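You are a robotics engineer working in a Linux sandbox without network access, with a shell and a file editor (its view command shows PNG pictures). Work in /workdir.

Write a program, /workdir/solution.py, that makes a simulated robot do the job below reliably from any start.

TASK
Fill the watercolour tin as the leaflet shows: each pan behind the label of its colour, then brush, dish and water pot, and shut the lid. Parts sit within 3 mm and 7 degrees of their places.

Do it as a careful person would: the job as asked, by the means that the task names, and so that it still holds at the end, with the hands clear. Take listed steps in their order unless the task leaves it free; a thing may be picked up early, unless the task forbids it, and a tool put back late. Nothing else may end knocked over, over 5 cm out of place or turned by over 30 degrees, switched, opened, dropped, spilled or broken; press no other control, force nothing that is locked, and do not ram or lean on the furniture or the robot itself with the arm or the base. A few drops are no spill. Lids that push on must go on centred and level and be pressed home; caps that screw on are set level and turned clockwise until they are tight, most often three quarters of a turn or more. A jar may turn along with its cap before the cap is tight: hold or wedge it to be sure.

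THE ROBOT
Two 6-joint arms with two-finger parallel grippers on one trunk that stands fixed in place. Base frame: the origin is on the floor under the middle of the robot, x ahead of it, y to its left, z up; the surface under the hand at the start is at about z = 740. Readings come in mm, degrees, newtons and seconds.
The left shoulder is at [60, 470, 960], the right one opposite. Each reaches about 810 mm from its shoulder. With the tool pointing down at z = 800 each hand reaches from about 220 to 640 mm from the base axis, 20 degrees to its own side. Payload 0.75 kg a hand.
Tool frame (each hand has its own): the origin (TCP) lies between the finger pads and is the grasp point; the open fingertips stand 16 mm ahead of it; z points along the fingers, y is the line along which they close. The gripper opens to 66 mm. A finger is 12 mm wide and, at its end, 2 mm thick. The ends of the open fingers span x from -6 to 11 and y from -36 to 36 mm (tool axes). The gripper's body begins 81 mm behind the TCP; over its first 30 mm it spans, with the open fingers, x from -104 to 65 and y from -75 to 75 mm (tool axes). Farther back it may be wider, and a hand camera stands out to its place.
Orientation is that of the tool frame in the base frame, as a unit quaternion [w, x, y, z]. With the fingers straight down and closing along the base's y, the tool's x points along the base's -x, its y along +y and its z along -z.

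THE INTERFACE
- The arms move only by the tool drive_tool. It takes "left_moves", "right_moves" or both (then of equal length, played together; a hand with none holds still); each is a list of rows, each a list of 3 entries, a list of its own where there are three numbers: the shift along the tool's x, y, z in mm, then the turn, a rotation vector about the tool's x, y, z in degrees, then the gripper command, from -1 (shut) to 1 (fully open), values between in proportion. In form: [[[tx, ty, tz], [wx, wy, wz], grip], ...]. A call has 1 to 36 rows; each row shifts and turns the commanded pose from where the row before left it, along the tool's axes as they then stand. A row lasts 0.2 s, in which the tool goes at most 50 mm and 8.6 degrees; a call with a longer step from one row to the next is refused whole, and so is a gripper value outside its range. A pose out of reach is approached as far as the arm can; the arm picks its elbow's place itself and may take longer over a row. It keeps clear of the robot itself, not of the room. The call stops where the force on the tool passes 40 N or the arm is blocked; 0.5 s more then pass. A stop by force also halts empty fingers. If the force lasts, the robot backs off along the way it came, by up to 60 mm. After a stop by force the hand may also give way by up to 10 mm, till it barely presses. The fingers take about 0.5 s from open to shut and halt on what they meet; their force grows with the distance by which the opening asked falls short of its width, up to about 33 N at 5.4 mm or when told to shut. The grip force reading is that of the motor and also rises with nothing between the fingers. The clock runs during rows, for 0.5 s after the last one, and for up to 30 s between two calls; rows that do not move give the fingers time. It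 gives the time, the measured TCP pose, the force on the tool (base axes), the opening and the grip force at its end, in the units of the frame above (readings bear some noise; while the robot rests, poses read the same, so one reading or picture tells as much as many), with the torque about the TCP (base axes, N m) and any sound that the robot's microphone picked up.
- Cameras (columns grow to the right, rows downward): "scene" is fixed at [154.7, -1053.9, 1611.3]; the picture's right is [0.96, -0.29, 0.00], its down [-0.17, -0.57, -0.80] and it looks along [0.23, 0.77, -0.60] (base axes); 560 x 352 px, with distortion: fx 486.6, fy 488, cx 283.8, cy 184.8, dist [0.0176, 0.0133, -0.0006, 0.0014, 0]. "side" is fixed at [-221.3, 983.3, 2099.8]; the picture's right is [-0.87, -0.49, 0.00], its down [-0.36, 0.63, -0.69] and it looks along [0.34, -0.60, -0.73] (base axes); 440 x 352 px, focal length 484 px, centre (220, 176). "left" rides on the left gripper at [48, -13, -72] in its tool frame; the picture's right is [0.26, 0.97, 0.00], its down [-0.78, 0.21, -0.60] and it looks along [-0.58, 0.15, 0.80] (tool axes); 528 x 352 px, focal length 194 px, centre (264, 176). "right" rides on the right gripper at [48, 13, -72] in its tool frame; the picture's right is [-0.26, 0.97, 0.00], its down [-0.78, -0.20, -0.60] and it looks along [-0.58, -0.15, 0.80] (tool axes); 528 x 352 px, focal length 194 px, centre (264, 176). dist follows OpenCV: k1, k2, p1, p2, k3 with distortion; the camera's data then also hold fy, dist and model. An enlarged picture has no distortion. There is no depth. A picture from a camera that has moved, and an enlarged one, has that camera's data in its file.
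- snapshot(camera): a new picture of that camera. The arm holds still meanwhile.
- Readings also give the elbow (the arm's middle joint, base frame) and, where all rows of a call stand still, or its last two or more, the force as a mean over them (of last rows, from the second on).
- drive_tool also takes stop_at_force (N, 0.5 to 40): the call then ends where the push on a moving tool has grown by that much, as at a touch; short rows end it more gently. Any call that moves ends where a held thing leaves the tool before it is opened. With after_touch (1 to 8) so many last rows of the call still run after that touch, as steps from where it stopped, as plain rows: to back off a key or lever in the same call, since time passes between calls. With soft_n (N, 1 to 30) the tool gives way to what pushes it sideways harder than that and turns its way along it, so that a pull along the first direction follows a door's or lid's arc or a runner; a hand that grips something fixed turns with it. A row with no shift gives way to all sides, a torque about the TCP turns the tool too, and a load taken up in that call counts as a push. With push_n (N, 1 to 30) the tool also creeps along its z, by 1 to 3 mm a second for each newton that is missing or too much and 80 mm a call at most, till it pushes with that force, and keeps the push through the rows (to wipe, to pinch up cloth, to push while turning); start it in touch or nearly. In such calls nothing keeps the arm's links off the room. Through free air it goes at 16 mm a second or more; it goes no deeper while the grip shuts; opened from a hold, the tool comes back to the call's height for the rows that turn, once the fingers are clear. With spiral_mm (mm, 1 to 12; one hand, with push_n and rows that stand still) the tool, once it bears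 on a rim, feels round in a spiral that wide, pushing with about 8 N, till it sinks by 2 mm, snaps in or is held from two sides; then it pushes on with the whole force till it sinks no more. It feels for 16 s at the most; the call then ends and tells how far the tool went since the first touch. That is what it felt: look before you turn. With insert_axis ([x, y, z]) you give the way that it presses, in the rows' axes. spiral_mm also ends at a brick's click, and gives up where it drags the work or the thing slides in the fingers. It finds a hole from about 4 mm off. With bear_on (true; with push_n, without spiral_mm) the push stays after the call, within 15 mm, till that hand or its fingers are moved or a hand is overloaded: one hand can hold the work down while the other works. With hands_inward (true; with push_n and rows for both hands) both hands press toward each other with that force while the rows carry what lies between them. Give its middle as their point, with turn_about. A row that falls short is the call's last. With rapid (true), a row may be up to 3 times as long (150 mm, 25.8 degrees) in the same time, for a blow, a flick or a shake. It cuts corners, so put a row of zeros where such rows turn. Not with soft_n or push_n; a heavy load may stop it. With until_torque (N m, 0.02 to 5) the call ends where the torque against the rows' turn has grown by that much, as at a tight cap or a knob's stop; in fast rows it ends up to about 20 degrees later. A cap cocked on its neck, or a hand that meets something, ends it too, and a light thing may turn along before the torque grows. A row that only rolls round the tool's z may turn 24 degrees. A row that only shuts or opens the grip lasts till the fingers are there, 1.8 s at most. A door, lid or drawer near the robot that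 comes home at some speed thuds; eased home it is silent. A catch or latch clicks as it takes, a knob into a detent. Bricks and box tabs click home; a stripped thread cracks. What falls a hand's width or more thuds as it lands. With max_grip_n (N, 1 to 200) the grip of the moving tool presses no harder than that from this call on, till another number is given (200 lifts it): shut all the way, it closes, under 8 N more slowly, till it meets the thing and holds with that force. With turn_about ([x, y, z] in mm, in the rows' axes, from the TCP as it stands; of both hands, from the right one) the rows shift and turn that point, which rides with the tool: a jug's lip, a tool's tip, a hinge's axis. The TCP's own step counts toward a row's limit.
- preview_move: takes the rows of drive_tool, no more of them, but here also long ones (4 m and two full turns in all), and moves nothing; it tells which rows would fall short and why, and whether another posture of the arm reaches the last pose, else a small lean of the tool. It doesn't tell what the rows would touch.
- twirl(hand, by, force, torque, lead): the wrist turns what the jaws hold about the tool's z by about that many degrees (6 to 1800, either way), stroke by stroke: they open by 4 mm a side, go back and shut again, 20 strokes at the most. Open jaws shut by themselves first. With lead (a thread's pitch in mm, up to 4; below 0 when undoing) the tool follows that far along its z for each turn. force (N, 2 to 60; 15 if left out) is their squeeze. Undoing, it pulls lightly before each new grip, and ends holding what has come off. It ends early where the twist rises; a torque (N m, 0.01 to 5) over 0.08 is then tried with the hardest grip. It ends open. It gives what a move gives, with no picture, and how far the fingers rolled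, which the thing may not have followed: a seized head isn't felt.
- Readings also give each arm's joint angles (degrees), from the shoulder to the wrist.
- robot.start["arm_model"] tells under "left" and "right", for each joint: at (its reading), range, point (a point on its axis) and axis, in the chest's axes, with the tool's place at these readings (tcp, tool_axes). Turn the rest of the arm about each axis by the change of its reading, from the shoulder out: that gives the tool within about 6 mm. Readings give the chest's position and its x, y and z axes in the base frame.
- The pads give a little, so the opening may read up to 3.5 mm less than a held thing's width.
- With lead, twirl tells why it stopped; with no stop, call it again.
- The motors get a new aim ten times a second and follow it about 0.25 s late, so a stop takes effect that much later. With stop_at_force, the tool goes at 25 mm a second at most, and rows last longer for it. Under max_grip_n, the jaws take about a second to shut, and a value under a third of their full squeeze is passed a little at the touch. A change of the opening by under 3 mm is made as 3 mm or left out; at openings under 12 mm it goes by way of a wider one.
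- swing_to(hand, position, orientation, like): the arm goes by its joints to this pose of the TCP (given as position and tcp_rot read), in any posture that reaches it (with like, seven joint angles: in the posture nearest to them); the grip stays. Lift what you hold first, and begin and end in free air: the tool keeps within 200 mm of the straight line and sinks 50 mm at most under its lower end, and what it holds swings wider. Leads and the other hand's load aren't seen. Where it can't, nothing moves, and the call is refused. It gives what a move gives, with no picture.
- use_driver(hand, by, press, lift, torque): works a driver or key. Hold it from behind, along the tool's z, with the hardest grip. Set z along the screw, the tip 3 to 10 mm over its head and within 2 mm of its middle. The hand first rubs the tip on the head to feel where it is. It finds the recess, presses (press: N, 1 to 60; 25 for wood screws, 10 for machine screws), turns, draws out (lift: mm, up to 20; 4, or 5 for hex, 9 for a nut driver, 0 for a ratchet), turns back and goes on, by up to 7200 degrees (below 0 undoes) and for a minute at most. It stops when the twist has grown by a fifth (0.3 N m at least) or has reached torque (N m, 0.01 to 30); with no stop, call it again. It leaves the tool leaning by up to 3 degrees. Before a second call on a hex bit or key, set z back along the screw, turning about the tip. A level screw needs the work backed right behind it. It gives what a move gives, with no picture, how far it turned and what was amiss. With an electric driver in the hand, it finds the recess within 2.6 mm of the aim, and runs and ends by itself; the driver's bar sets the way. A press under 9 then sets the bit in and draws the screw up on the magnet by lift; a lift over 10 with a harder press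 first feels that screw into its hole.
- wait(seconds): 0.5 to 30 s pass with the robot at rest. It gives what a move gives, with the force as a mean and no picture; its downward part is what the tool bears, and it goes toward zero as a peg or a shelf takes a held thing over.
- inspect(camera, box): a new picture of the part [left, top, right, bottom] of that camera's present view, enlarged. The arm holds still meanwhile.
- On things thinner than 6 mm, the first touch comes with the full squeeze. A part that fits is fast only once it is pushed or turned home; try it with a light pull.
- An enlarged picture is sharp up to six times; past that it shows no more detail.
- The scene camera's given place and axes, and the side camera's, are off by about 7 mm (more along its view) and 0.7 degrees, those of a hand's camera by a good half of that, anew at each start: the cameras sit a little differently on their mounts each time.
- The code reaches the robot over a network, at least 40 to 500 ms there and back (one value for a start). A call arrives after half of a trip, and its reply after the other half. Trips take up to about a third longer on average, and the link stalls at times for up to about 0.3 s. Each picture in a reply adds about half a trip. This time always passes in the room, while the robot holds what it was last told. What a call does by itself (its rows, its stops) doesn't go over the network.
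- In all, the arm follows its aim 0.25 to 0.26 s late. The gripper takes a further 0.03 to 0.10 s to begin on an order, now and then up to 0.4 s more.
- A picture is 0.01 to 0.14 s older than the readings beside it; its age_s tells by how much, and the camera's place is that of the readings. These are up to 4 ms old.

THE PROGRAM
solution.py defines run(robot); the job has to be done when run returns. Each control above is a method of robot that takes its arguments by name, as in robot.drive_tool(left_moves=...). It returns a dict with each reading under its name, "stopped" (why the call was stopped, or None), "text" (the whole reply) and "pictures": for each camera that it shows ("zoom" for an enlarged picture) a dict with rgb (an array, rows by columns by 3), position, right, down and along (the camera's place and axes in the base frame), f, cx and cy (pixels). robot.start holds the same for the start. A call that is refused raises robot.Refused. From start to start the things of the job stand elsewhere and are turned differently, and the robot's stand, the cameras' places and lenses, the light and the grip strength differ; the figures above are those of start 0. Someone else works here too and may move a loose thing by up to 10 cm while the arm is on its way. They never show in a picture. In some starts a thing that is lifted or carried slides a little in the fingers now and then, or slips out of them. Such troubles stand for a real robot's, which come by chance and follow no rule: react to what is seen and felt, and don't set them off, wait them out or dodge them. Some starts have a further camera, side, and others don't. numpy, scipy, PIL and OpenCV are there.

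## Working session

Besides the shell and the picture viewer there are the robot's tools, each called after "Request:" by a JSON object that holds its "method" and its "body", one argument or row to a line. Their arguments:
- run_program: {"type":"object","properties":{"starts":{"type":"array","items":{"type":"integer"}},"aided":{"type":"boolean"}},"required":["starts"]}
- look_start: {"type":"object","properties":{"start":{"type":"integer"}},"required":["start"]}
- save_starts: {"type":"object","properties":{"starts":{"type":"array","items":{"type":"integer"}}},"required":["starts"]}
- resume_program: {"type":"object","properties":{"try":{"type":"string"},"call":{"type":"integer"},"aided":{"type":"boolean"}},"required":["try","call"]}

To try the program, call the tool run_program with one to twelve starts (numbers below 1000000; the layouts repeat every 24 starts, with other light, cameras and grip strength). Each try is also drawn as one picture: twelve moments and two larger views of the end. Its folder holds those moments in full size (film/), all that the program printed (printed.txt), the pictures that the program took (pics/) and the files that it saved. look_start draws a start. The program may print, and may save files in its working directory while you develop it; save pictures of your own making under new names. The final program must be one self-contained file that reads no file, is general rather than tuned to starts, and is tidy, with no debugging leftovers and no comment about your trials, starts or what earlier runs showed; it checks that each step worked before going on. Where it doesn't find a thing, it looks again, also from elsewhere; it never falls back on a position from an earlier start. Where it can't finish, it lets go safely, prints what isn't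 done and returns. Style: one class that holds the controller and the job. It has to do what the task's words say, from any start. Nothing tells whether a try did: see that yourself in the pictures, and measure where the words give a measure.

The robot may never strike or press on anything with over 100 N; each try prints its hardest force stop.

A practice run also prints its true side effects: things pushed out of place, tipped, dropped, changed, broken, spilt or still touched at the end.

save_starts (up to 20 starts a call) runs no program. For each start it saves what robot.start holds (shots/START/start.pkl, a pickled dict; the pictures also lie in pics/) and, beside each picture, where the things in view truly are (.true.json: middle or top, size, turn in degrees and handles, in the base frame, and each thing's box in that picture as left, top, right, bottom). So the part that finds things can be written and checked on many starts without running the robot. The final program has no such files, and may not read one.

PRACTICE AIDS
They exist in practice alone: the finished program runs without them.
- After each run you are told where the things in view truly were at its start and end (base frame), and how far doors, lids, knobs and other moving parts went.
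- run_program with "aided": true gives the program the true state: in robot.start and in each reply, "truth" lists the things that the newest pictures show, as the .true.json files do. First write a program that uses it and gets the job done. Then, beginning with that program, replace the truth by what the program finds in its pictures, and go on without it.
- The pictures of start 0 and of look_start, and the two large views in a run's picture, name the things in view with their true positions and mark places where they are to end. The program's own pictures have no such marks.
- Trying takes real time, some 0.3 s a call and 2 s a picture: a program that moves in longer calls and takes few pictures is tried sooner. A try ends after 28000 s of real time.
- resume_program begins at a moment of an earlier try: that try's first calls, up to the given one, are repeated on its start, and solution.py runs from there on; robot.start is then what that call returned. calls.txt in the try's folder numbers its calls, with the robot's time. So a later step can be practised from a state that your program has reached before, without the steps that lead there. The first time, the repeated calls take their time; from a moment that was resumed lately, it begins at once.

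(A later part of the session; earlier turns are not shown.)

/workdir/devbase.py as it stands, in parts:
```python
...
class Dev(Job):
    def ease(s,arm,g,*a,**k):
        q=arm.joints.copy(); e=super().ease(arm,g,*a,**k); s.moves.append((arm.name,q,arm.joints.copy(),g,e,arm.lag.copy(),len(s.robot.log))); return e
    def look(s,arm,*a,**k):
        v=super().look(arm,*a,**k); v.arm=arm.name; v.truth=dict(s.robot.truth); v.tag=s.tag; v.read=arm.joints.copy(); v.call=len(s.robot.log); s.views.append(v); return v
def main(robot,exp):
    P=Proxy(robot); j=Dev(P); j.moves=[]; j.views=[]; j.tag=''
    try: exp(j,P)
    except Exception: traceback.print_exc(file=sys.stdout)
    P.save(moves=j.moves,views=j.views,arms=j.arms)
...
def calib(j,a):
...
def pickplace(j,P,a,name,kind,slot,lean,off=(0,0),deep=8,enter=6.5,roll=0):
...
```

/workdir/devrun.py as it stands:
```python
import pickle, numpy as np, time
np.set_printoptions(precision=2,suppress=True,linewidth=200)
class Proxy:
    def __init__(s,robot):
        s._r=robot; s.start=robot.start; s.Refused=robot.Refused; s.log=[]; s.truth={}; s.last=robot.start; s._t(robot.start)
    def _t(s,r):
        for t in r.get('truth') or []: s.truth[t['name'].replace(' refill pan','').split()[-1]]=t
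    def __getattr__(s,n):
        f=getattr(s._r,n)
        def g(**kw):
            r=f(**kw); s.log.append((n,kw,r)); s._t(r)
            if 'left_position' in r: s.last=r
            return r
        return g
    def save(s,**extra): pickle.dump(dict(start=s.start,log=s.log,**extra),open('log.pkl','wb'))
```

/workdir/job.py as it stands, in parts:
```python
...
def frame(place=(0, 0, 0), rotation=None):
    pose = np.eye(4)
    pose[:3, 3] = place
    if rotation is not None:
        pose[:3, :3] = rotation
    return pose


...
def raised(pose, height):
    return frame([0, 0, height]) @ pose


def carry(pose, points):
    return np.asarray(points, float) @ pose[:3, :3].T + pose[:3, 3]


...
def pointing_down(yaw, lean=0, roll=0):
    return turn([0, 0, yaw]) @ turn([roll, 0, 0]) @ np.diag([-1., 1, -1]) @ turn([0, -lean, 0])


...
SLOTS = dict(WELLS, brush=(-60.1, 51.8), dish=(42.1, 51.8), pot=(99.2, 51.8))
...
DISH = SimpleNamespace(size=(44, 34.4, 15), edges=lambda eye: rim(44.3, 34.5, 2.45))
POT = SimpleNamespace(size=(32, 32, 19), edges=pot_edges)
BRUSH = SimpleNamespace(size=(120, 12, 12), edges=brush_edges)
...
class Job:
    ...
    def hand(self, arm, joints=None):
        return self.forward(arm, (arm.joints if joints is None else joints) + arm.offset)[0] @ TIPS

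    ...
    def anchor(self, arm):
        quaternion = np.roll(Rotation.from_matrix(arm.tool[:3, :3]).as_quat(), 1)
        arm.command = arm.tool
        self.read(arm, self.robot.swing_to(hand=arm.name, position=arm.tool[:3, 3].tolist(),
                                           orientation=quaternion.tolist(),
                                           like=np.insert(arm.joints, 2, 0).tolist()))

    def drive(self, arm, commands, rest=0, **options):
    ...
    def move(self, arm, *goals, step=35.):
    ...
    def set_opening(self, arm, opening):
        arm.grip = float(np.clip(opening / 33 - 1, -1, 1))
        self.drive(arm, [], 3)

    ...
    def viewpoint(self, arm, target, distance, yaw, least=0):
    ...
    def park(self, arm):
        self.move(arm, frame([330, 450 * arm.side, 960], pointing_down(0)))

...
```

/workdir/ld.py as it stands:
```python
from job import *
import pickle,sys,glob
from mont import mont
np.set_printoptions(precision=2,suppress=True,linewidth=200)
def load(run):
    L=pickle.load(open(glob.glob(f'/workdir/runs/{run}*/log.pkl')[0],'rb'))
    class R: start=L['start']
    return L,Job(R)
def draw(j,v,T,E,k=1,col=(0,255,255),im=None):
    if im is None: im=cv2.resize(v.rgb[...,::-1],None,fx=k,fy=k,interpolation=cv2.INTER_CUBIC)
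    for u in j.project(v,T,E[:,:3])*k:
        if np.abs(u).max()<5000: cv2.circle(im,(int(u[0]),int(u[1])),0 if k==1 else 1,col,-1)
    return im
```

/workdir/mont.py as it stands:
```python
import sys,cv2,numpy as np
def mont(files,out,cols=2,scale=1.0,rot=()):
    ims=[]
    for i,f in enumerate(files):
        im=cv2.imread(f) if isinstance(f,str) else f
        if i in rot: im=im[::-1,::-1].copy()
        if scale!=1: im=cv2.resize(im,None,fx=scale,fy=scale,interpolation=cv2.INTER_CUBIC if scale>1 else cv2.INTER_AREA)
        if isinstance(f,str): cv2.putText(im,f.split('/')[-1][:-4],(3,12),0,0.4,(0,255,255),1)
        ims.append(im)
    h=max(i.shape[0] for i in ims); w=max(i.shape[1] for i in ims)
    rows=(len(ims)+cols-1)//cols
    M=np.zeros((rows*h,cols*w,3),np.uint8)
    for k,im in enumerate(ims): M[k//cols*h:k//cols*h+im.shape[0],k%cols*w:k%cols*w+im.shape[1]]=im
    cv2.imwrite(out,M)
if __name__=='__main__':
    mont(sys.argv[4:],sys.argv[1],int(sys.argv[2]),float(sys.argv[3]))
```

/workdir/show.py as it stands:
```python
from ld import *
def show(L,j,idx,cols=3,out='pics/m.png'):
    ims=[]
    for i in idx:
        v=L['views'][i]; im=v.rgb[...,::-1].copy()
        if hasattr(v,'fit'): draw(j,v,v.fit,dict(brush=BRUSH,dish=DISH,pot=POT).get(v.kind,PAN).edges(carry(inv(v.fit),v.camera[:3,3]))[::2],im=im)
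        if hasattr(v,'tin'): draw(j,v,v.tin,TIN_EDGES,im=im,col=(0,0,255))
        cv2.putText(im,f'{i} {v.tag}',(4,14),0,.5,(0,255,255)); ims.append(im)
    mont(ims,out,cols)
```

View /workdir/pics/m.png

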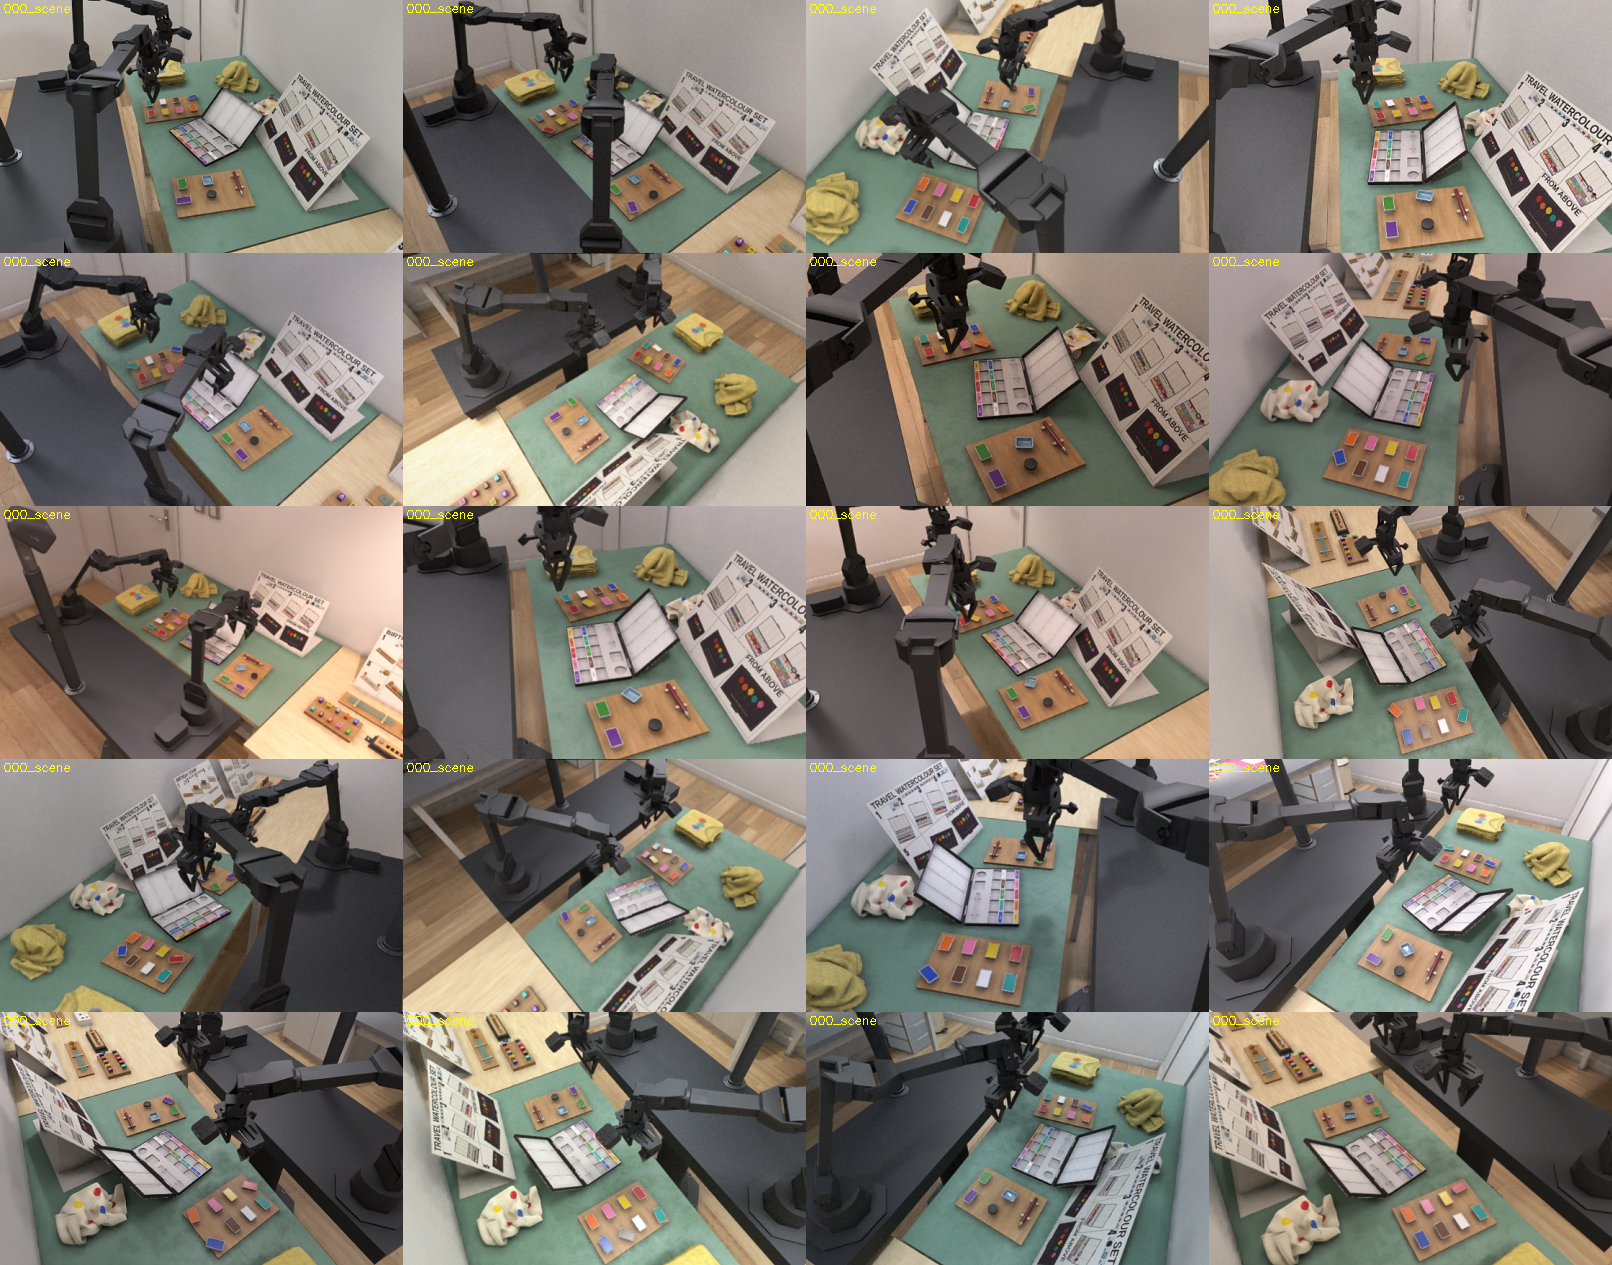

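```bash
cd /workdir; python reach.py; ls pics | head -50; python - <<'E'
import json,glob
for s in range(20):
    T={}
    for f in glob.glob(f'shots/{s}/pics/*.true.json'):
        for t in json.load(open(f))['things']: T[t['name']]=t
    print(s,' '.join(f"{n.replace(' refill pan','').split()[-1]}:{t['centre'][0]:.0f},{t['centre'][1]:.0f},{t.get('yaw',0):.0f}" for n,t in T.items() if n.split()[-1] in('tin','brush','dish','pot','board') or n.startswith('green') or n.startswith('purple')))
E
```

```text
0 blu:l0 tea:l0 gre:r25 bro:l30 whi:*R0 yel:l0 ora:l0 red:l10 pin:l20 pur:r0 bru:*L5 dis:r25 pot:r15
1 blu:l0 tea:l0 gre:r0 bro:l20 whi:l35 yel:l0 ora:l0 red:l0 pin:l15 pur:r0 bru:r30 dis:r0 pot:r0
2 blu:l0 tea:l0 gre:r20 bro:l10 whi:l25 yel:l0 ora:l0 red:l0 pin:l5 pur:r0 bru:*L0 dis:r20 pot:r5
3 blu:l0 tea:l0 gre:r5 bro:l20 whi:l35 yel:l0 ora:l0 red:l0 pin:l5 pur:r0 bru:r30 dis:r0 pot:r0
4 blu:l20 tea:l35 gre:r0 bro:*R0 whi:*R0 yel:l15 ora:l25 red:r10 pin:r20 pur:r0 bru:r0 dis:r0 pot:r0
5 blu:l0 tea:l10 gre:r20 bro:*R10 whi:*R0 yel:l0 ora:l0 red:l15 pin:l30 pur:r0 bru:*L20 dis:r25 pot:r10
6 blu:l0 tea:l15 gre:r15 bro:*R5 whi:*R0 yel:l0 ora:l0 red:l5 pin:l20 pur:r0 bru:*R45 dis:r15 pot:r0
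7 blu:l5 tea:l5 gre:r15 bro:l35 whi:*R0 yel:l0 ora:l20 red:l5 pin:l20 pur:r0 bru:*L25 dis:r20 pot:r0
8 blu:l20 tea:l35 gre:r0 bro:*R0 whi:*R0 yel:l15 ora:l25 red:r10 pin:*R0 pur:r0 bru:r0 dis:r0 pot:r0
9 blu:l0 tea:l5 gre:r0 bro:l35 whi:*R0 yel:l0 ora:l0 red:l10 pin:l25 pur:r0 bru:r15 dis:r0 pot:r0
10 blu:l0 tea:l10 gre:r25 bro:*R10 whi:*R0 yel:l0 ora:l0 red:l15 pin:l30 pur:r0 bru:*L25 dis:r25 pot:r15
11 blu:l0 tea:l0 gre:r0 bro:l30 whi:*R0 yel:l0 ora:l5 red:l10 pin:l25 pur:r0 bru:r20 dis:r0 pot:r0
12 blu:l0 tea:l0 gre:r25 bro:l5 whi:l20 yel:l0 ora:l0 red:l0 pin:l0 pur:r0 bru:*L35 dis:r15 pot:r0
13 blu:*R20 tea:*R5 gre:r0 bro:*R0 whi:*R0 yel:l15 ora:l30 red:r20 pin:*R0 pur:r0 bru:r15 dis:r0 pot:r0
14 blu:l0 tea:l5 gre:r20 bro:l30 whi:*R0 yel:l0 ora:l0 red:l10 pin:l25 pur:r0 bru:*L10 dis:r20 pot:r10
15 blu:l0 tea:l0 gre:r15 bro:l0 whi:l5 yel:l0 ora:l0 red:l0 pin:l0 pur:r0 bru:r35 dis:r5 pot:r0
16 blu:l0 tea:l0 gre:r35 bro:l30 whi:*R5 yel:l0 ora:l0 red:l10 pin:l25 pur:r0 bru:*L10 dis:r25 pot:r20
17 blu:l0 tea:l15 gre:r0 bro:*R0 whi:*R0 yel:l0 ora:l5 red:l20 pin:l35 pur:r0 bru:r30 dis:r0 pot:r0
18 blu:l0 tea:l0 gre:r25 bro:l10 whi:l20 yel:l0 ora:l0 red:l0 pin:l0 pur:r0 bru:*L0 dis:r30 pot:r10
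19 blu:l0 tea:l0 gre:r15 bro:l30 whi:*R0 yel:l0 ora:l0 red:l5 pin:l20 pur:r0 bru:*L10 dis:r15 pot:r5
m.png
m2.png
r.png
s0_left.png
s0_right.png
s0_scene.png
z1.png
z11.png
z3.png
0 tin:475,2,-72 green:334,-222,-96 purple:320,-294,-7 brush:515,-279,-5 dish:421,-232,-96 pot:413,-299,73 board:408,266,-94
1 tin:413,-17,-86 green:305,-217,-92 purple:304,-314,69 brush:490,-260,-1 dish:393,-220,-92 pot:397,-318,117 board:397,-262,-92
2 tin:435,37,-86 green:308,-180,43 purple:328,-274,-70 brush:497,-202,11 dish:409,-167,-86 pot:409,-265,-80 board:444,323,-89 board:407,-223,-80
3 tin:425,-3,-100 green:373,-216,-93 purple:369,-300,-93 brush:557,-262,-2 dish:471,-208,155 pot:457,-304,-93 board:488,261,-87
4 tin:435,-159,-88 green:391,-366,-93 purple:386,-449,-93 brush:574,-412,-2 dish:479,-370,-93 pot:461,-438,-100 board:412,104,-103 board:481,-412,-93
5 tin:496,-10,-85 green:354,-222,-176 purple:371,-321,-90 brush:557,-273,1 dish:458,-237,-90 pot:459,-321,-90 board:415,262,-77 board:464,-279,-90
6 tin:485,0,-105 green:351,-228,-86 purple:356,-312,-86 brush:539,-254,5 dish:457,-240,157 pot:444,-307,-86 board:411,272,-90 board:446,-265,-86
7 tin:480,-5,-95 green:457,-209,41 purple:451,-322,175 brush:627,-272,-3 dish:532,-228,-94 pot:526,-312,-94 board:519,264,-97 board:534,-271,-94
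8 tin:446,-154,-84 green:330,-382,-85 purple:338,-465,-85 brush:519,-401,6 dish:435,-387,141 pot:438,-468,139 board:427,-415,-85 board:426,131,-85
9 tin:416,-57,-94 green:379,-289,-86 purple:385,-373,-86 brush:567,-313,5 dish:461,-263,-57 pot:485,-367,144 board:470,218,-80
10 tin:507,-8,-86 green:375,-213,-93 purple:370,-297,-93 brush:559,-261,-2 dish:456,-201,-135 pot:458,-303,-93 board:476,257,-89 board:466,-261,-93
11 tin:412,-51,-83 green:334,-280,-85 purple:342,-363,-85 brush:523,-299,6 dish:422,-272,-85 pot:442,-366,-108 board:431,-313,-85 board:459,231,-95
12 tin:460,55,-114 green:454,-146,-46 purple:424,-248,-101 brush:616,-238,-10 dish:527,-183,-101 pot:522,-250,64 board:524,-225,-101
13 tin:465,-99,-113 green:337,-319,-94 purple:312,-408,161 brush:520,-368,-3 dish:408,-341,79 pot:419,-408,-94 board:429,161,-91 board:427,-367,-94
14 tin:480,-5,-79 green:367,-211,-110 purple:355,-307,-87 brush:539,-251,4 dish:439,-219,-87 pot:443,-303,-87 board:454,263,-88 board:446,-260,-87
15 tin:403,54,-110 green:313,-185,-89 purple:324,-281,179 brush:499,-220,2 dish:398,-204,145 pot:415,-280,-91 board:406,-226,-89
16 tin:489,6,-74 green:373,-219,-91 purple:369,-290,121 brush:558,-260,0 dish:461,-221,-91 pot:459,-305,-91 board:412,285,-81 board:465,-263,-91
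17 tin:460,-65,-83 green:365,-279,-93 purple:361,-363,-93 brush:549,-326,-2 dish:453,-284,-93 pot:449,-368,-93 board:474,238,-88 board:456,-326,-93
18 tin:448,57,-91 green:314,-160,-94 purple:308,-244,-94 brush:497,-211,-3 dish:420,-182,176 pot:395,-250,-94 board:404,-209,-94
19 tin:463,-5,-85 green:366,-222,-97 purple:355,-306,-97 brush:546,-283,-6 dish:465,-252,-24 pot:443,-317,-97 board:453,-276,-97 board:436,281,-98
```

```bash
cd /workdir; ls dev; python - <<'E'
import cv2
for f in ('z1','z11','z3','r','m2'):
    print(f,cv2.imread(f'pics/{f}.png').shape)
E
grep -l zoom runs/00[2-5]*/calls.txt; ls runs/002_start1/pics runs/003_start0/pics
```

```text
z1 (880, 1320, 3)
z11 (880, 1320, 3)
z3 (880, 1320, 3)
r (900, 1400, 3)
m2 (1100, 1590, 3)
runs/002_start1/pics:
000_left.json
000_left.png
000_right.json
000_right.png
000_scene.json
000_scene.png
000_side.json
000_side.png

runs/003_start0/pics:
000_left.json
000_left.png
000_right.json
000_right.png
000_scene.json
000_scene.png
000_side.json
000_side.png
001_zoom.json
001_zoom.png
002_zoom.json
002_zoom.png
003_zoom.json
003_zoom.png
004_zoom.json
004_zoom.png
005_zoom.json
005_zoom.png
006_zoom.json
006_zoom.png
007_zoom.json
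007_zoom.png
013_left.json
013_left.png
```

```bash
cd /workdir; python mont.py pics/m.png 3 0.95 runs/003_start0/pics/00[1-6]_zoom.png
```

```text
(no output)
```

View /workdir/pics/m.png

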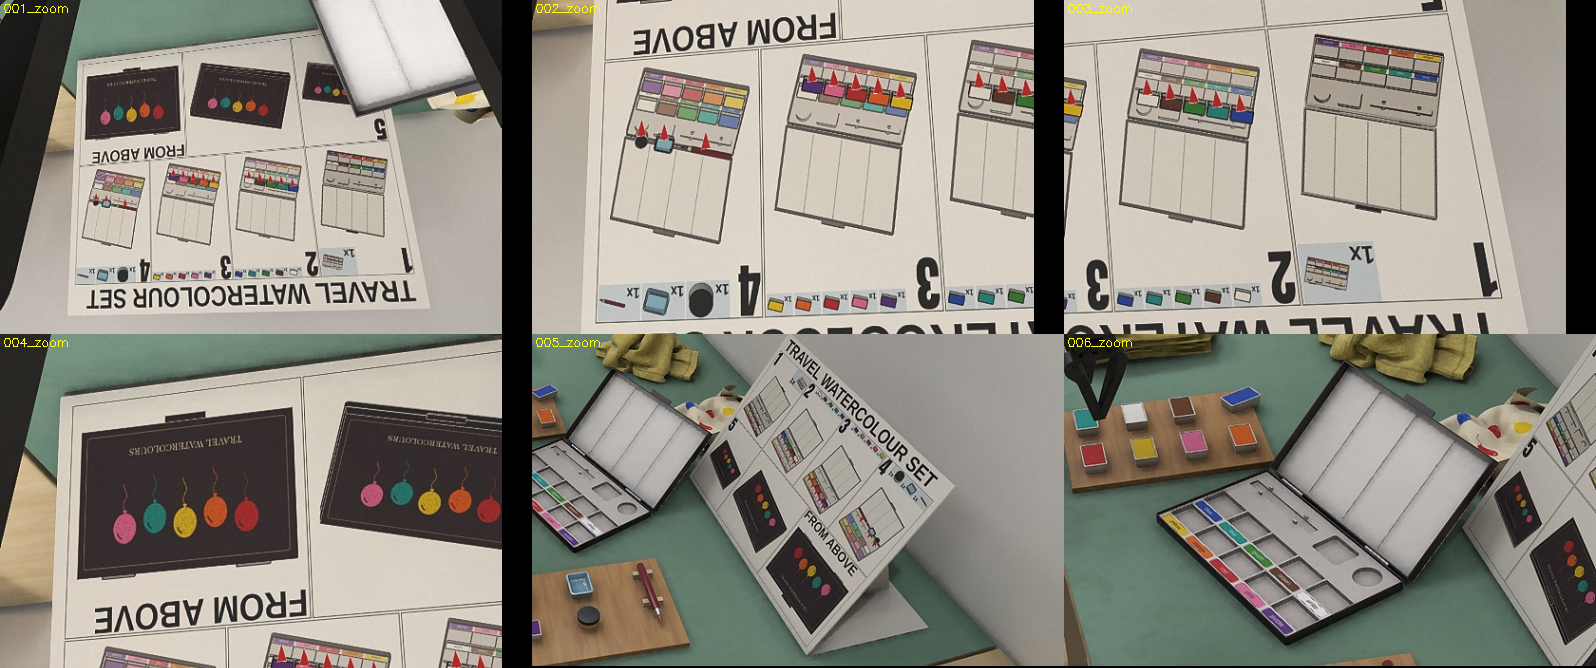

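```bash
cd /workdir; cat > solution.py <<'E'
import sys; sys.path.insert(0,'/workdir')
from devbase import *
def run(robot): main(robot,exp)
def exp(j,P):
    for a in j.arms: j.anchor(a)
    j.park(j.arms[0]); a=j.arms[1]; calib(j,a); j.filled=[]
    P.snapshot(camera='scene')
    pickplace(j,P,a,'brush',BRUSH,SLOTS['brush'],22,off=(1,0),deep=9,enter=6)
    P.snapshot(camera='scene')
    pickplace(j,P,a,'dish',DISH,SLOTS['dish'],5)
    P.snapshot(camera='scene')
    pickplace(j,P,a,'pot',POT,SLOTS['pot'],0)
    j.move(a,raised(j.hand(a),100)); j.park(a); a=j.arms[0]; calib(j,a)
    def fork(th,x=-112,r=105,dy=0,lean=48):
        t=np.radians(th); return a.tin@frame([x,79-r*np.cos(t)+dy,3.7+r*np.sin(t)],pointing_down(8,lean,max(0,70-th)))
    def top(th,out,r=135):
        t=np.radians(th); return a.tin@frame([-10,79-r*np.cos(t)+out*np.sin(t),3.7+r*np.sin(t)+out*np.cos(t)],pointing_down(20,25))
    def lid():
        t=P.truth['lid']; print(t['now'],P.truth['tin']['centre'],P.last['left_contact_force'],(inv(a.tin)@j.hand(a))[:3,3],P.last['text'][-200:].replace('\n','|') if 'click' in P.last['text'] or 'thud' in P.last['text'] else '')
    j.move(a,raised(j.hand(a),60),raised(fork(135,-150,dy=15),40),fork(135,-140,dy=15))
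    j.move(a,fork(135,dy=15),step=10); P.snapshot(camera='scene'); lid()
    j.move(a,*[fork(t) for t in range(130,39,-5)]); lid()
    j.move(a,fork(40,dy=8),fork(40,-160,dy=8),step=8); P.snapshot(camera='scene'); lid()
    j.move(a,raised(j.hand(a),70),top(48,60)); j.tag='half'; j.look(a); j.set_opening(a,0)
    j.move(a,top(48,25),*[top(t,14) for t in range(45,9,-5)],step=10); j.look(a); P.snapshot(camera='scene'); lid()
    for t in (5,2,0):
        j.ease(a,top(t,14),0); P.snapshot(camera='scene'); lid()
    for n in (5,12,20):
        j.drive(a,[],6,push_n=n); print(P.last['text'][:300]); P.snapshot(camera='scene'); lid()
    a.command=a.tool; j.anchor(a); j.move(a,raised(j.hand(a),40)); j.set_opening(a,66); P.snapshot(camera='scene'); lid()
    for yaw,d in ((-90,250),(-45,300),(0,300)):
        j.move(a,j.viewpoint(a,carry(a.tin,[0,0,15]),d,yaw)); j.tag='shut'; j.look(a,carry(a.tin,[0,0,15]),1.5)
E
```

```text
(no output)
```

Request:
{"method": "run_program", "body": {
  "starts": [9],
  "aided": true
}}

```text
start 9: the program ran to its end; ended at 204 s after 111 calls; force stops 0; side effects: none; picture: runs/017_start9/film.png
truly, at the start (base frame, mm): watercolour tin middle [416.0, -57.0, 747.0], turned -94.0 degrees; teal refill pan middle [371.0, 243.0, 756.0], turned -80.0 degrees; red refill pan middle [387.0, 160.0, 756.0], turned -80.0 degrees; white refill pan middle [432.0, 254.0, 756.0], turned -80.0 degrees; yellow refill pan middle [443.0, 187.0, 756.0], turned 122.0 degrees; brown refill pan middle [493.0, 265.0, 756.0], turned -80.0 degrees; pink refill pan middle [509.0, 183.0, 756.0], turned -80.0 degrees; blue refill pan middle [554.0, 276.0, 756.0], turned -80.0 degrees; orange refill pan middle [569.0, 194.0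, 756.0], turned -80.0 degrees; green refill pan middle [379.0, -289.0, 756.0], turned -86.0 degrees; purple refill pan middle [385.0, -373.0, 756.0], turned -86.0 degrees; travel brush middle [567.0, -313.0, 760.0], turned 5.0 degrees; small blue dish middle [461.0, -263.0, 756.0], turned -57.0 degrees; little water pot middle [485.0, -367.0, 758.0], turned 144.0 degrees; pan board middle [470.0, 218.0, 744.0], turned -80.0 degrees; watercolour tin lid middle [561.0, -66.0, 802.0], turned to 135.0 degrees (shut 0.0, open 135.0)
truly, at the end (base frame, mm): watercolour tin middle [399.0, -24.0, 747.0], turned -84.0 degrees; teal refill pan middle [371.0, 244.0, 756.0], turned -80.0 degrees; red refill pan middle [386.0, 162.0, 756.0], turned -80.0 degrees; white refill pan middle [432.0, 255.0, 756.0], turned -80.0 degrees; yellow refill pan middle [442.0, 188.0, 756.0], turned 121.0 degrees; brown refill pan middle [494.0, 266.0, 756.0], turned -80.0 degrees; pink refill pan middle [508.0, 183.0, 756.0], turned -80.0 degrees; blue refill pan middle [555.0, 277.0, 756.0], turned -80.0 degrees; orange refill pan middle [569.0, 194.0, 756.0], turned -80.0 degrees; green refill pan middle [379.0, -289.0, 756.0], turned -86.0 degrees; purple refill pan middle [384.0, -373.0, 756.0], turned -86.0 degrees; travel brush middle [448.0, 12.0, 755.0], turned 1.0 degrees; small blue dish middle [458.0, -87.0, 757.0], turned -85.0 degrees; little water pot middle [460.0, -125.0, 760.0], turned 142.0 degrees; watercolour tin lid middle [400.0, -24.0, 776.0], turned to 7.3 degrees (shut 0.0, open 135.0); brush board middle [474.0, -324.0, 749.0], turned -86.0 degrees
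truly, parts that move: watercolour tin lid turns from 0 (shut) to 135 (open) degrees: 135 at the start, 3.3 to 135 on the way, 7.3 at the end
-0.89] [-0.    0.02  0.01] 761.86
 ease [-0.54 -1.14  0.57]
 seen 36 0.38 [-4.2  -1.76 -1.24] [ 0.01 -0.02 -0.  ] 760.68
 ease [-0.02 -0.12  0.79]
 opening 30.8 moved [-0.38  0.55  0.45] [ 0.08  0.08 -0.  ]
 held 87 0.91 [-2.73  0.09  5.46] [-0.49 -0.77 -0.02] 30.8
 ease [ 0.72 -0.74  3.02]
 held 70 0.73 [ 0.24 -0.07  0.54] [ 0.53 -0.79 -0.01]
 tin 0.14 32 0.21 [ 0.92 -6.08 -3.08] [-2.03 -0.2   0.3 ]
 ease [ 1.92 -0.1   4.07]
 down [-3.76  5.31  5.53] [1.   0.84 0.09]
  pot: [465.0, -139.0, 763.0] yaw 144.0 tilt 2 intin [127.2   54.12 763.  ] dyaw 49.0
 in 73 0.76 37 [-0.14  0.11  8.46] [-3.22 -1.    1.5 ]
  pot: [463.0, -122.0, 758.0] yaw 146.0 tilt 22 intin [110.09  53.61 758.  ] dyaw 51.0
 after 22 0.23 50 [-3.26 -5.35 -9.1 ] [ 4.44 -0.35  3.  ]
left [  0.17   0.32  -0.35  -0.44  -2.    -0.75 407.31 -17.94 -84.2   -0.  ]
134.5 [400.0, -18.0, 747.0] [-5.7, 2.4, 0.7] [-115.36  169.59   76.87] 
59.2 [397.0, -21.0, 747.0] [4.4, -2.5, -1.3] [-114.46   12.47   80.06] 
56.4 [397.0, -21.0, 747.0] [0.8, -1.0, -1.5] [-163.24   16.3    75.42] 
13.9 [397.0, -21.0, 747.0] [-1.6, 1.6, -2.3] [-15.38 -52.6   53.5 ] 
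11.1 [397.0, -21.0, 747.0] [-5.7, 6.1, -0.4] [-14.46 -56.43  49.18] 
8.9 [397.0, -21.0, 747.0] [-4.3, 6.3, 0.4] [-14.13 -57.88  43.76] 
8.0 [397.0, -21.0, 747.0] [-5.6, 7.1, 0.4] [-13.03 -58.62  40.01] 
clock: 183.1
left_position: [347.5, -9.0, 799.5]
left_tcp_rot: [0.105, 0.505, 0.839, -0.172]
left_contact_force: [-6.1, 8.7, 6.8]
left_mean force: [-5.19, 7.65, 3.45]
left_ft_torque: [0.15, 0.11, -0.07]
left_opening: 0.0
left_grasp_force: 20.6
left_joint angles: [54.4, 40.9, 0.0, 82.4, 21.1, 39.3, -
6.0 [397.0, -21.0, 747.0] [-6.1, 8.7, 6.8] [ -6.51 -55.53  35.06] 
clock: 185.7
left_position: [350.0, -16.1, 794.7]
left_tcp_rot: [0.112, 0.503, 0.839, -0.175]
left_contact_force: [-5.5, 10.2, 11.7]
left_mean force: [-5.83, 10.3, 10.13]
left_ft_torque: [0.19, 0.12, -0.09]
left_opening: 0.0
left_grasp_force: 20.4
left_joint angles: [54.6, 42.3, 0.0, 80.9, 21.4, 38.
4.1 [398.0, -22.0, 747.0] [-5.5, 10.2, 11.7] [  0.96 -53.72  30.36] 
clock: 188.3
left_position: [353.2, -24.7, 792.7]
left_tcp_rot: [0.12, 0.502, 0.837, -0.18]
left_contact_force: [-6.3, 12.3, 18.8]
left_mean force: [-6.13, 12.24, 16.39]
left_ft_torque: [0.18, 0.12, -0.02]
left_opening: 0.0
left_grasp_force: 20.4
left_joint angles: [54.8, 43.6, 0.0, 79.3, 21.7, 37.7
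3.3 [399.0, -25.0, 747.0] [-6.3, 12.3, 18.8] [ 10.05 -51.35  28.5 ] 
7.3 [399.0, -24.0, 747.0] [-2.4, 3.4, -1.1] [  7.37 -52.44  66.97]
```

```bash
cd /workdir; head -60 runs/017_start9/printed.txt | cut -c1-200; python - <<'E'
from show import *
L,j=load('017')
print([(i,v.tag) for i,v in enumerate(L['views'])])
show(L,j,[i for i,v in enumerate(L['views']) if 'brush' in v.tag or 'dish' in v.tag],3)
E
```

```text
right [  0.91   0.23   0.17  -2.78   1.13  -1.78 410.68 -61.3  -93.63  -0.06]
brush seen 117 0.94 [-1.44 -2.78 -0.79] [ 0.02 -0.   -1.55] 765.21
 ease [ 1.06 -1.55  0.15]
 seen 115 0.93 [-0.19  0.64 -0.28] [0.02 0.02 0.06] 764.94
 ease [ 0.16 -0.87 -0.18]
 opening 10.6 moved [-0.23  0.11  0.09] [ 0.07  0.1  -0.09]
 held 73 0.91 [ 1.86 -0.12  0.66] [-0.07 -3.79 -0.65] 10.6
 ease [0.68 0.42 3.18]
 held 71 0.87 [-1.71  0.29 -1.7 ] [ 0.01  2.96 -0.42]
 tin 0.46 30 0.52 [-14.29  -9.68   2.41] [3.69 1.65 7.74]
 ease [ 1.35 -0.91  0.66]
 down [ 1.22 -0.78 -5.67] [ 0.02 -0.07  0.26]
  brush: [454.0, 19.0, 759.0] yaw 41.0 tilt 93 intin [-30.51  52.86 759.  ] dyaw -54.0
 in 74 0.9 42 [1.92 1.04 2.11] [ 4.97  1.2  -1.01]
  brush: [449.0, 19.0, 755.0] yaw 1.0 tilt 88 intin [-31.59  51.95 755.  ] dyaw 86.0
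 after 108 0.99 90 [ 4.07 -0.   -0.19] [ 4.14 -1.18 -0.5 ]
dish seen 79 0.62 [-26.22  10.97  -1.73] [ 0.01 -0.    0.38] 761.67
 ease [0.71 0.71 0.65]
 seen 92 0.72 [1.13 0.67 1.03] [ 0.01  0.   -1.36] 762.75
 ease [-1.24 -1.13 -1.05]
 opening 33.4 moved [-0.15  0.66  0.48] [-0.04 -0.17  0.  ]
 held 64 0.5 [ 0.23 -1.59  1.54] [-0.38  1.46  0.78] 33.4
 ease [ 0.12  0.33 -0.83]
 held 87 0.68 [-0.95 -0.19 -1.1 ] [-0.93 -2.21 -0.84]
 tin 0.24 71 0.49 [ 5.12 -4.99  0.03] [-2.03  0.22  1.68]
 ease [-2.07 -0.05 -4.94]
 down [-0.73  1.57 -1.21] [ 0.28  0.23 -0.05]
  dish: [461.0, -85.0, 760.0] yaw -83.0 tilt 3 intin [ 73.06  54.84 760.  ] dyaw 2.0
 in 90 0.7 77 [-2.58  1.74 -1.37] [-1.49  0.82  0.29]
  dish: [460.0, -84.0, 757.0] yaw -83.0 tilt 0 intin [ 71.97  53.93 757.  ] dyaw 2.0
 after 78 0.61 96 [ 7.67  1.75 -3.23] [-3.69  0.37  1.87]
pot seen 28 0.29 [-25.67  -2.37  -0.89] [-0.    0.02  0.01] 761.86
 ease [-0.54 -1.14  0.57]
 seen 36 0.38 [-4.2  -1.76 -1.24] [ 0.01 -0.02 -0.  ] 760.68
 ease [-0.02 -0.12  0.79]
 opening 30.8 moved [-0.38  0.55  0.45] [ 0.08  0.08 -0.  ]
 held 87 0.91 [-2.73  0.09  5.46] [-0.49 -0.77 -0.02] 30.8
 ease [ 0.72 -0.74  3.02]
 held 70 0.73 [ 0.24 -0.07  0.54] [ 0.53 -0.79 -0.01]
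 tin 0.14 32 0.21 [ 0.92 -6.08 -3.08] [-2.03 -0.2   0.3 ]
 ease [ 1.92 -0.1   4.07]
 down [-3.76  5.31  5.53] [1.   0.84 0.09]
  pot: [465.0, -139.0, 763.0] yaw 144.0 tilt 2 intin [127.2   54.12 763.  ] dyaw 49.0
 in 73 0.76 37 [-0.14  0.11  8.46] [-3.22 -1.    1.5 ]
  pot: [463.0, -122.0, 758.0] yaw 146.0 tilt 22 intin [110.09  53.61 758.  ] dyaw 51.0
 after 22 0.23 50 [-3.26 -5.35 -9.1 ] [ 4.44 -0.35  3.  ]
left [  0.17   0.32  -0.35  -0.44  -2.    -0.75 407.31 -17.94 -84.2   -0.  ]
134.5 [400.0, -18.0, 747.0] [-5.7, 2.4, 0.7] [-115.36  169.59   76.87] 
59.2 [397.0, -21.0, 747.0] [4.4, -2.5, -1.3] [-114.46   12.47   80.06] 
56.4 [397.0, -21.0, 747.0] [0.8, -1.0, -1.5] [-163.24   16.3    75.42] 
13.9 [397.0, -21.0, 747.0] [-1.6, 1.6, -2.3] [-15.38 -52.6   53.5 ] 
11.1 [397.0, -21.0, 747.0] [-5.7, 6.1, -0.4] [-14.46 -56.43  49.18] 
8.9 [397.0, -21.0, 747.0] [-4.3, 6.3, 0.4] [-14.13 -57.88  43.76] 
8.0 [397.0, -21.0, 747.0] [-5.6, 7.1, 0.4] [-13.03 -58.62  40.01] 
clock: 183.1
left_position: [347.5, -9.0, 799.5]
left_tcp_rot: [0.105, 0.505, 0.839, -0.172]
left_contact_force: [-6.1, 8.7, 6.8]
left_mean force: [-5.19, 7.65, 3.45]
left_ft_torque: [0.15, 0.11, -0.07]
[(0, 'eye'), (1, 'tin'), (2, 'tin'), (3, 'tin'), (4, 'tin'), (5, 'pre brush'), (6, 'pre brush'), (7, 'held brush'), (8, 'over brush'), (9, 'in brush'), (10, 'after brush'), (11, 'pre dish'), (12, 'pre dish'), (13, 'held dish'), (14, 'over dish'), (15, 'in dish'), (16, 'after dish'), (17, 'pre pot'), (18, 'pre pot'), (19, 'held pot'), (20, 'over pot'), (21, 'in pot'), (22, 'after pot'), (23, 'eye'), (24, 'tin'), (25, 'tin'), (26, 'tin'), (27, 'tin'), (28, 'half'), (29, 'half'), (30, 'shut'), (31, 'shut'), (32, 'shut')]
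```

View /workdir/pics/m.png

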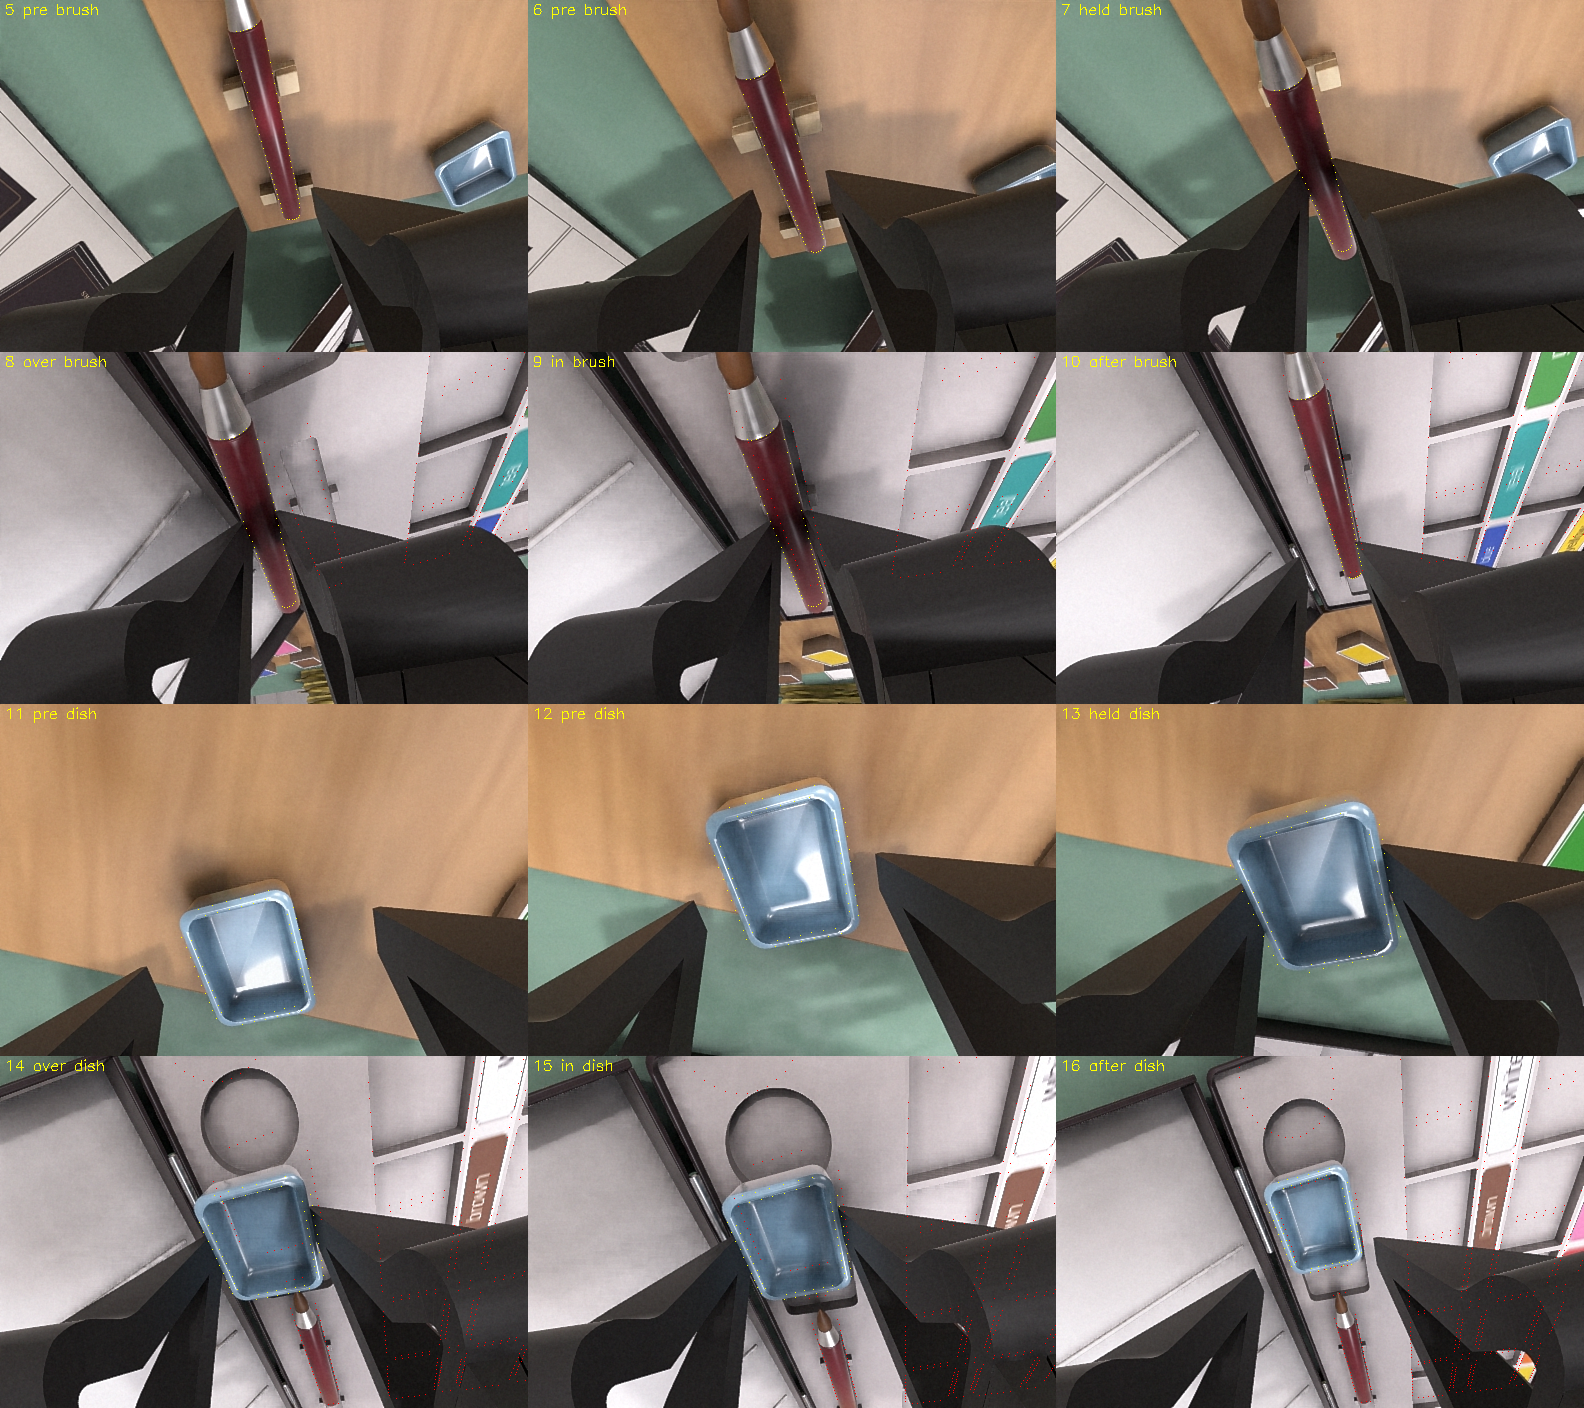

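```bash
cd /workdir; python - <<'E'
from show import *
L,j=load('017')
show(L,j,[17,18,19,20,22,28,29,30,31,32],4)
E
```

```text
(no output)
```

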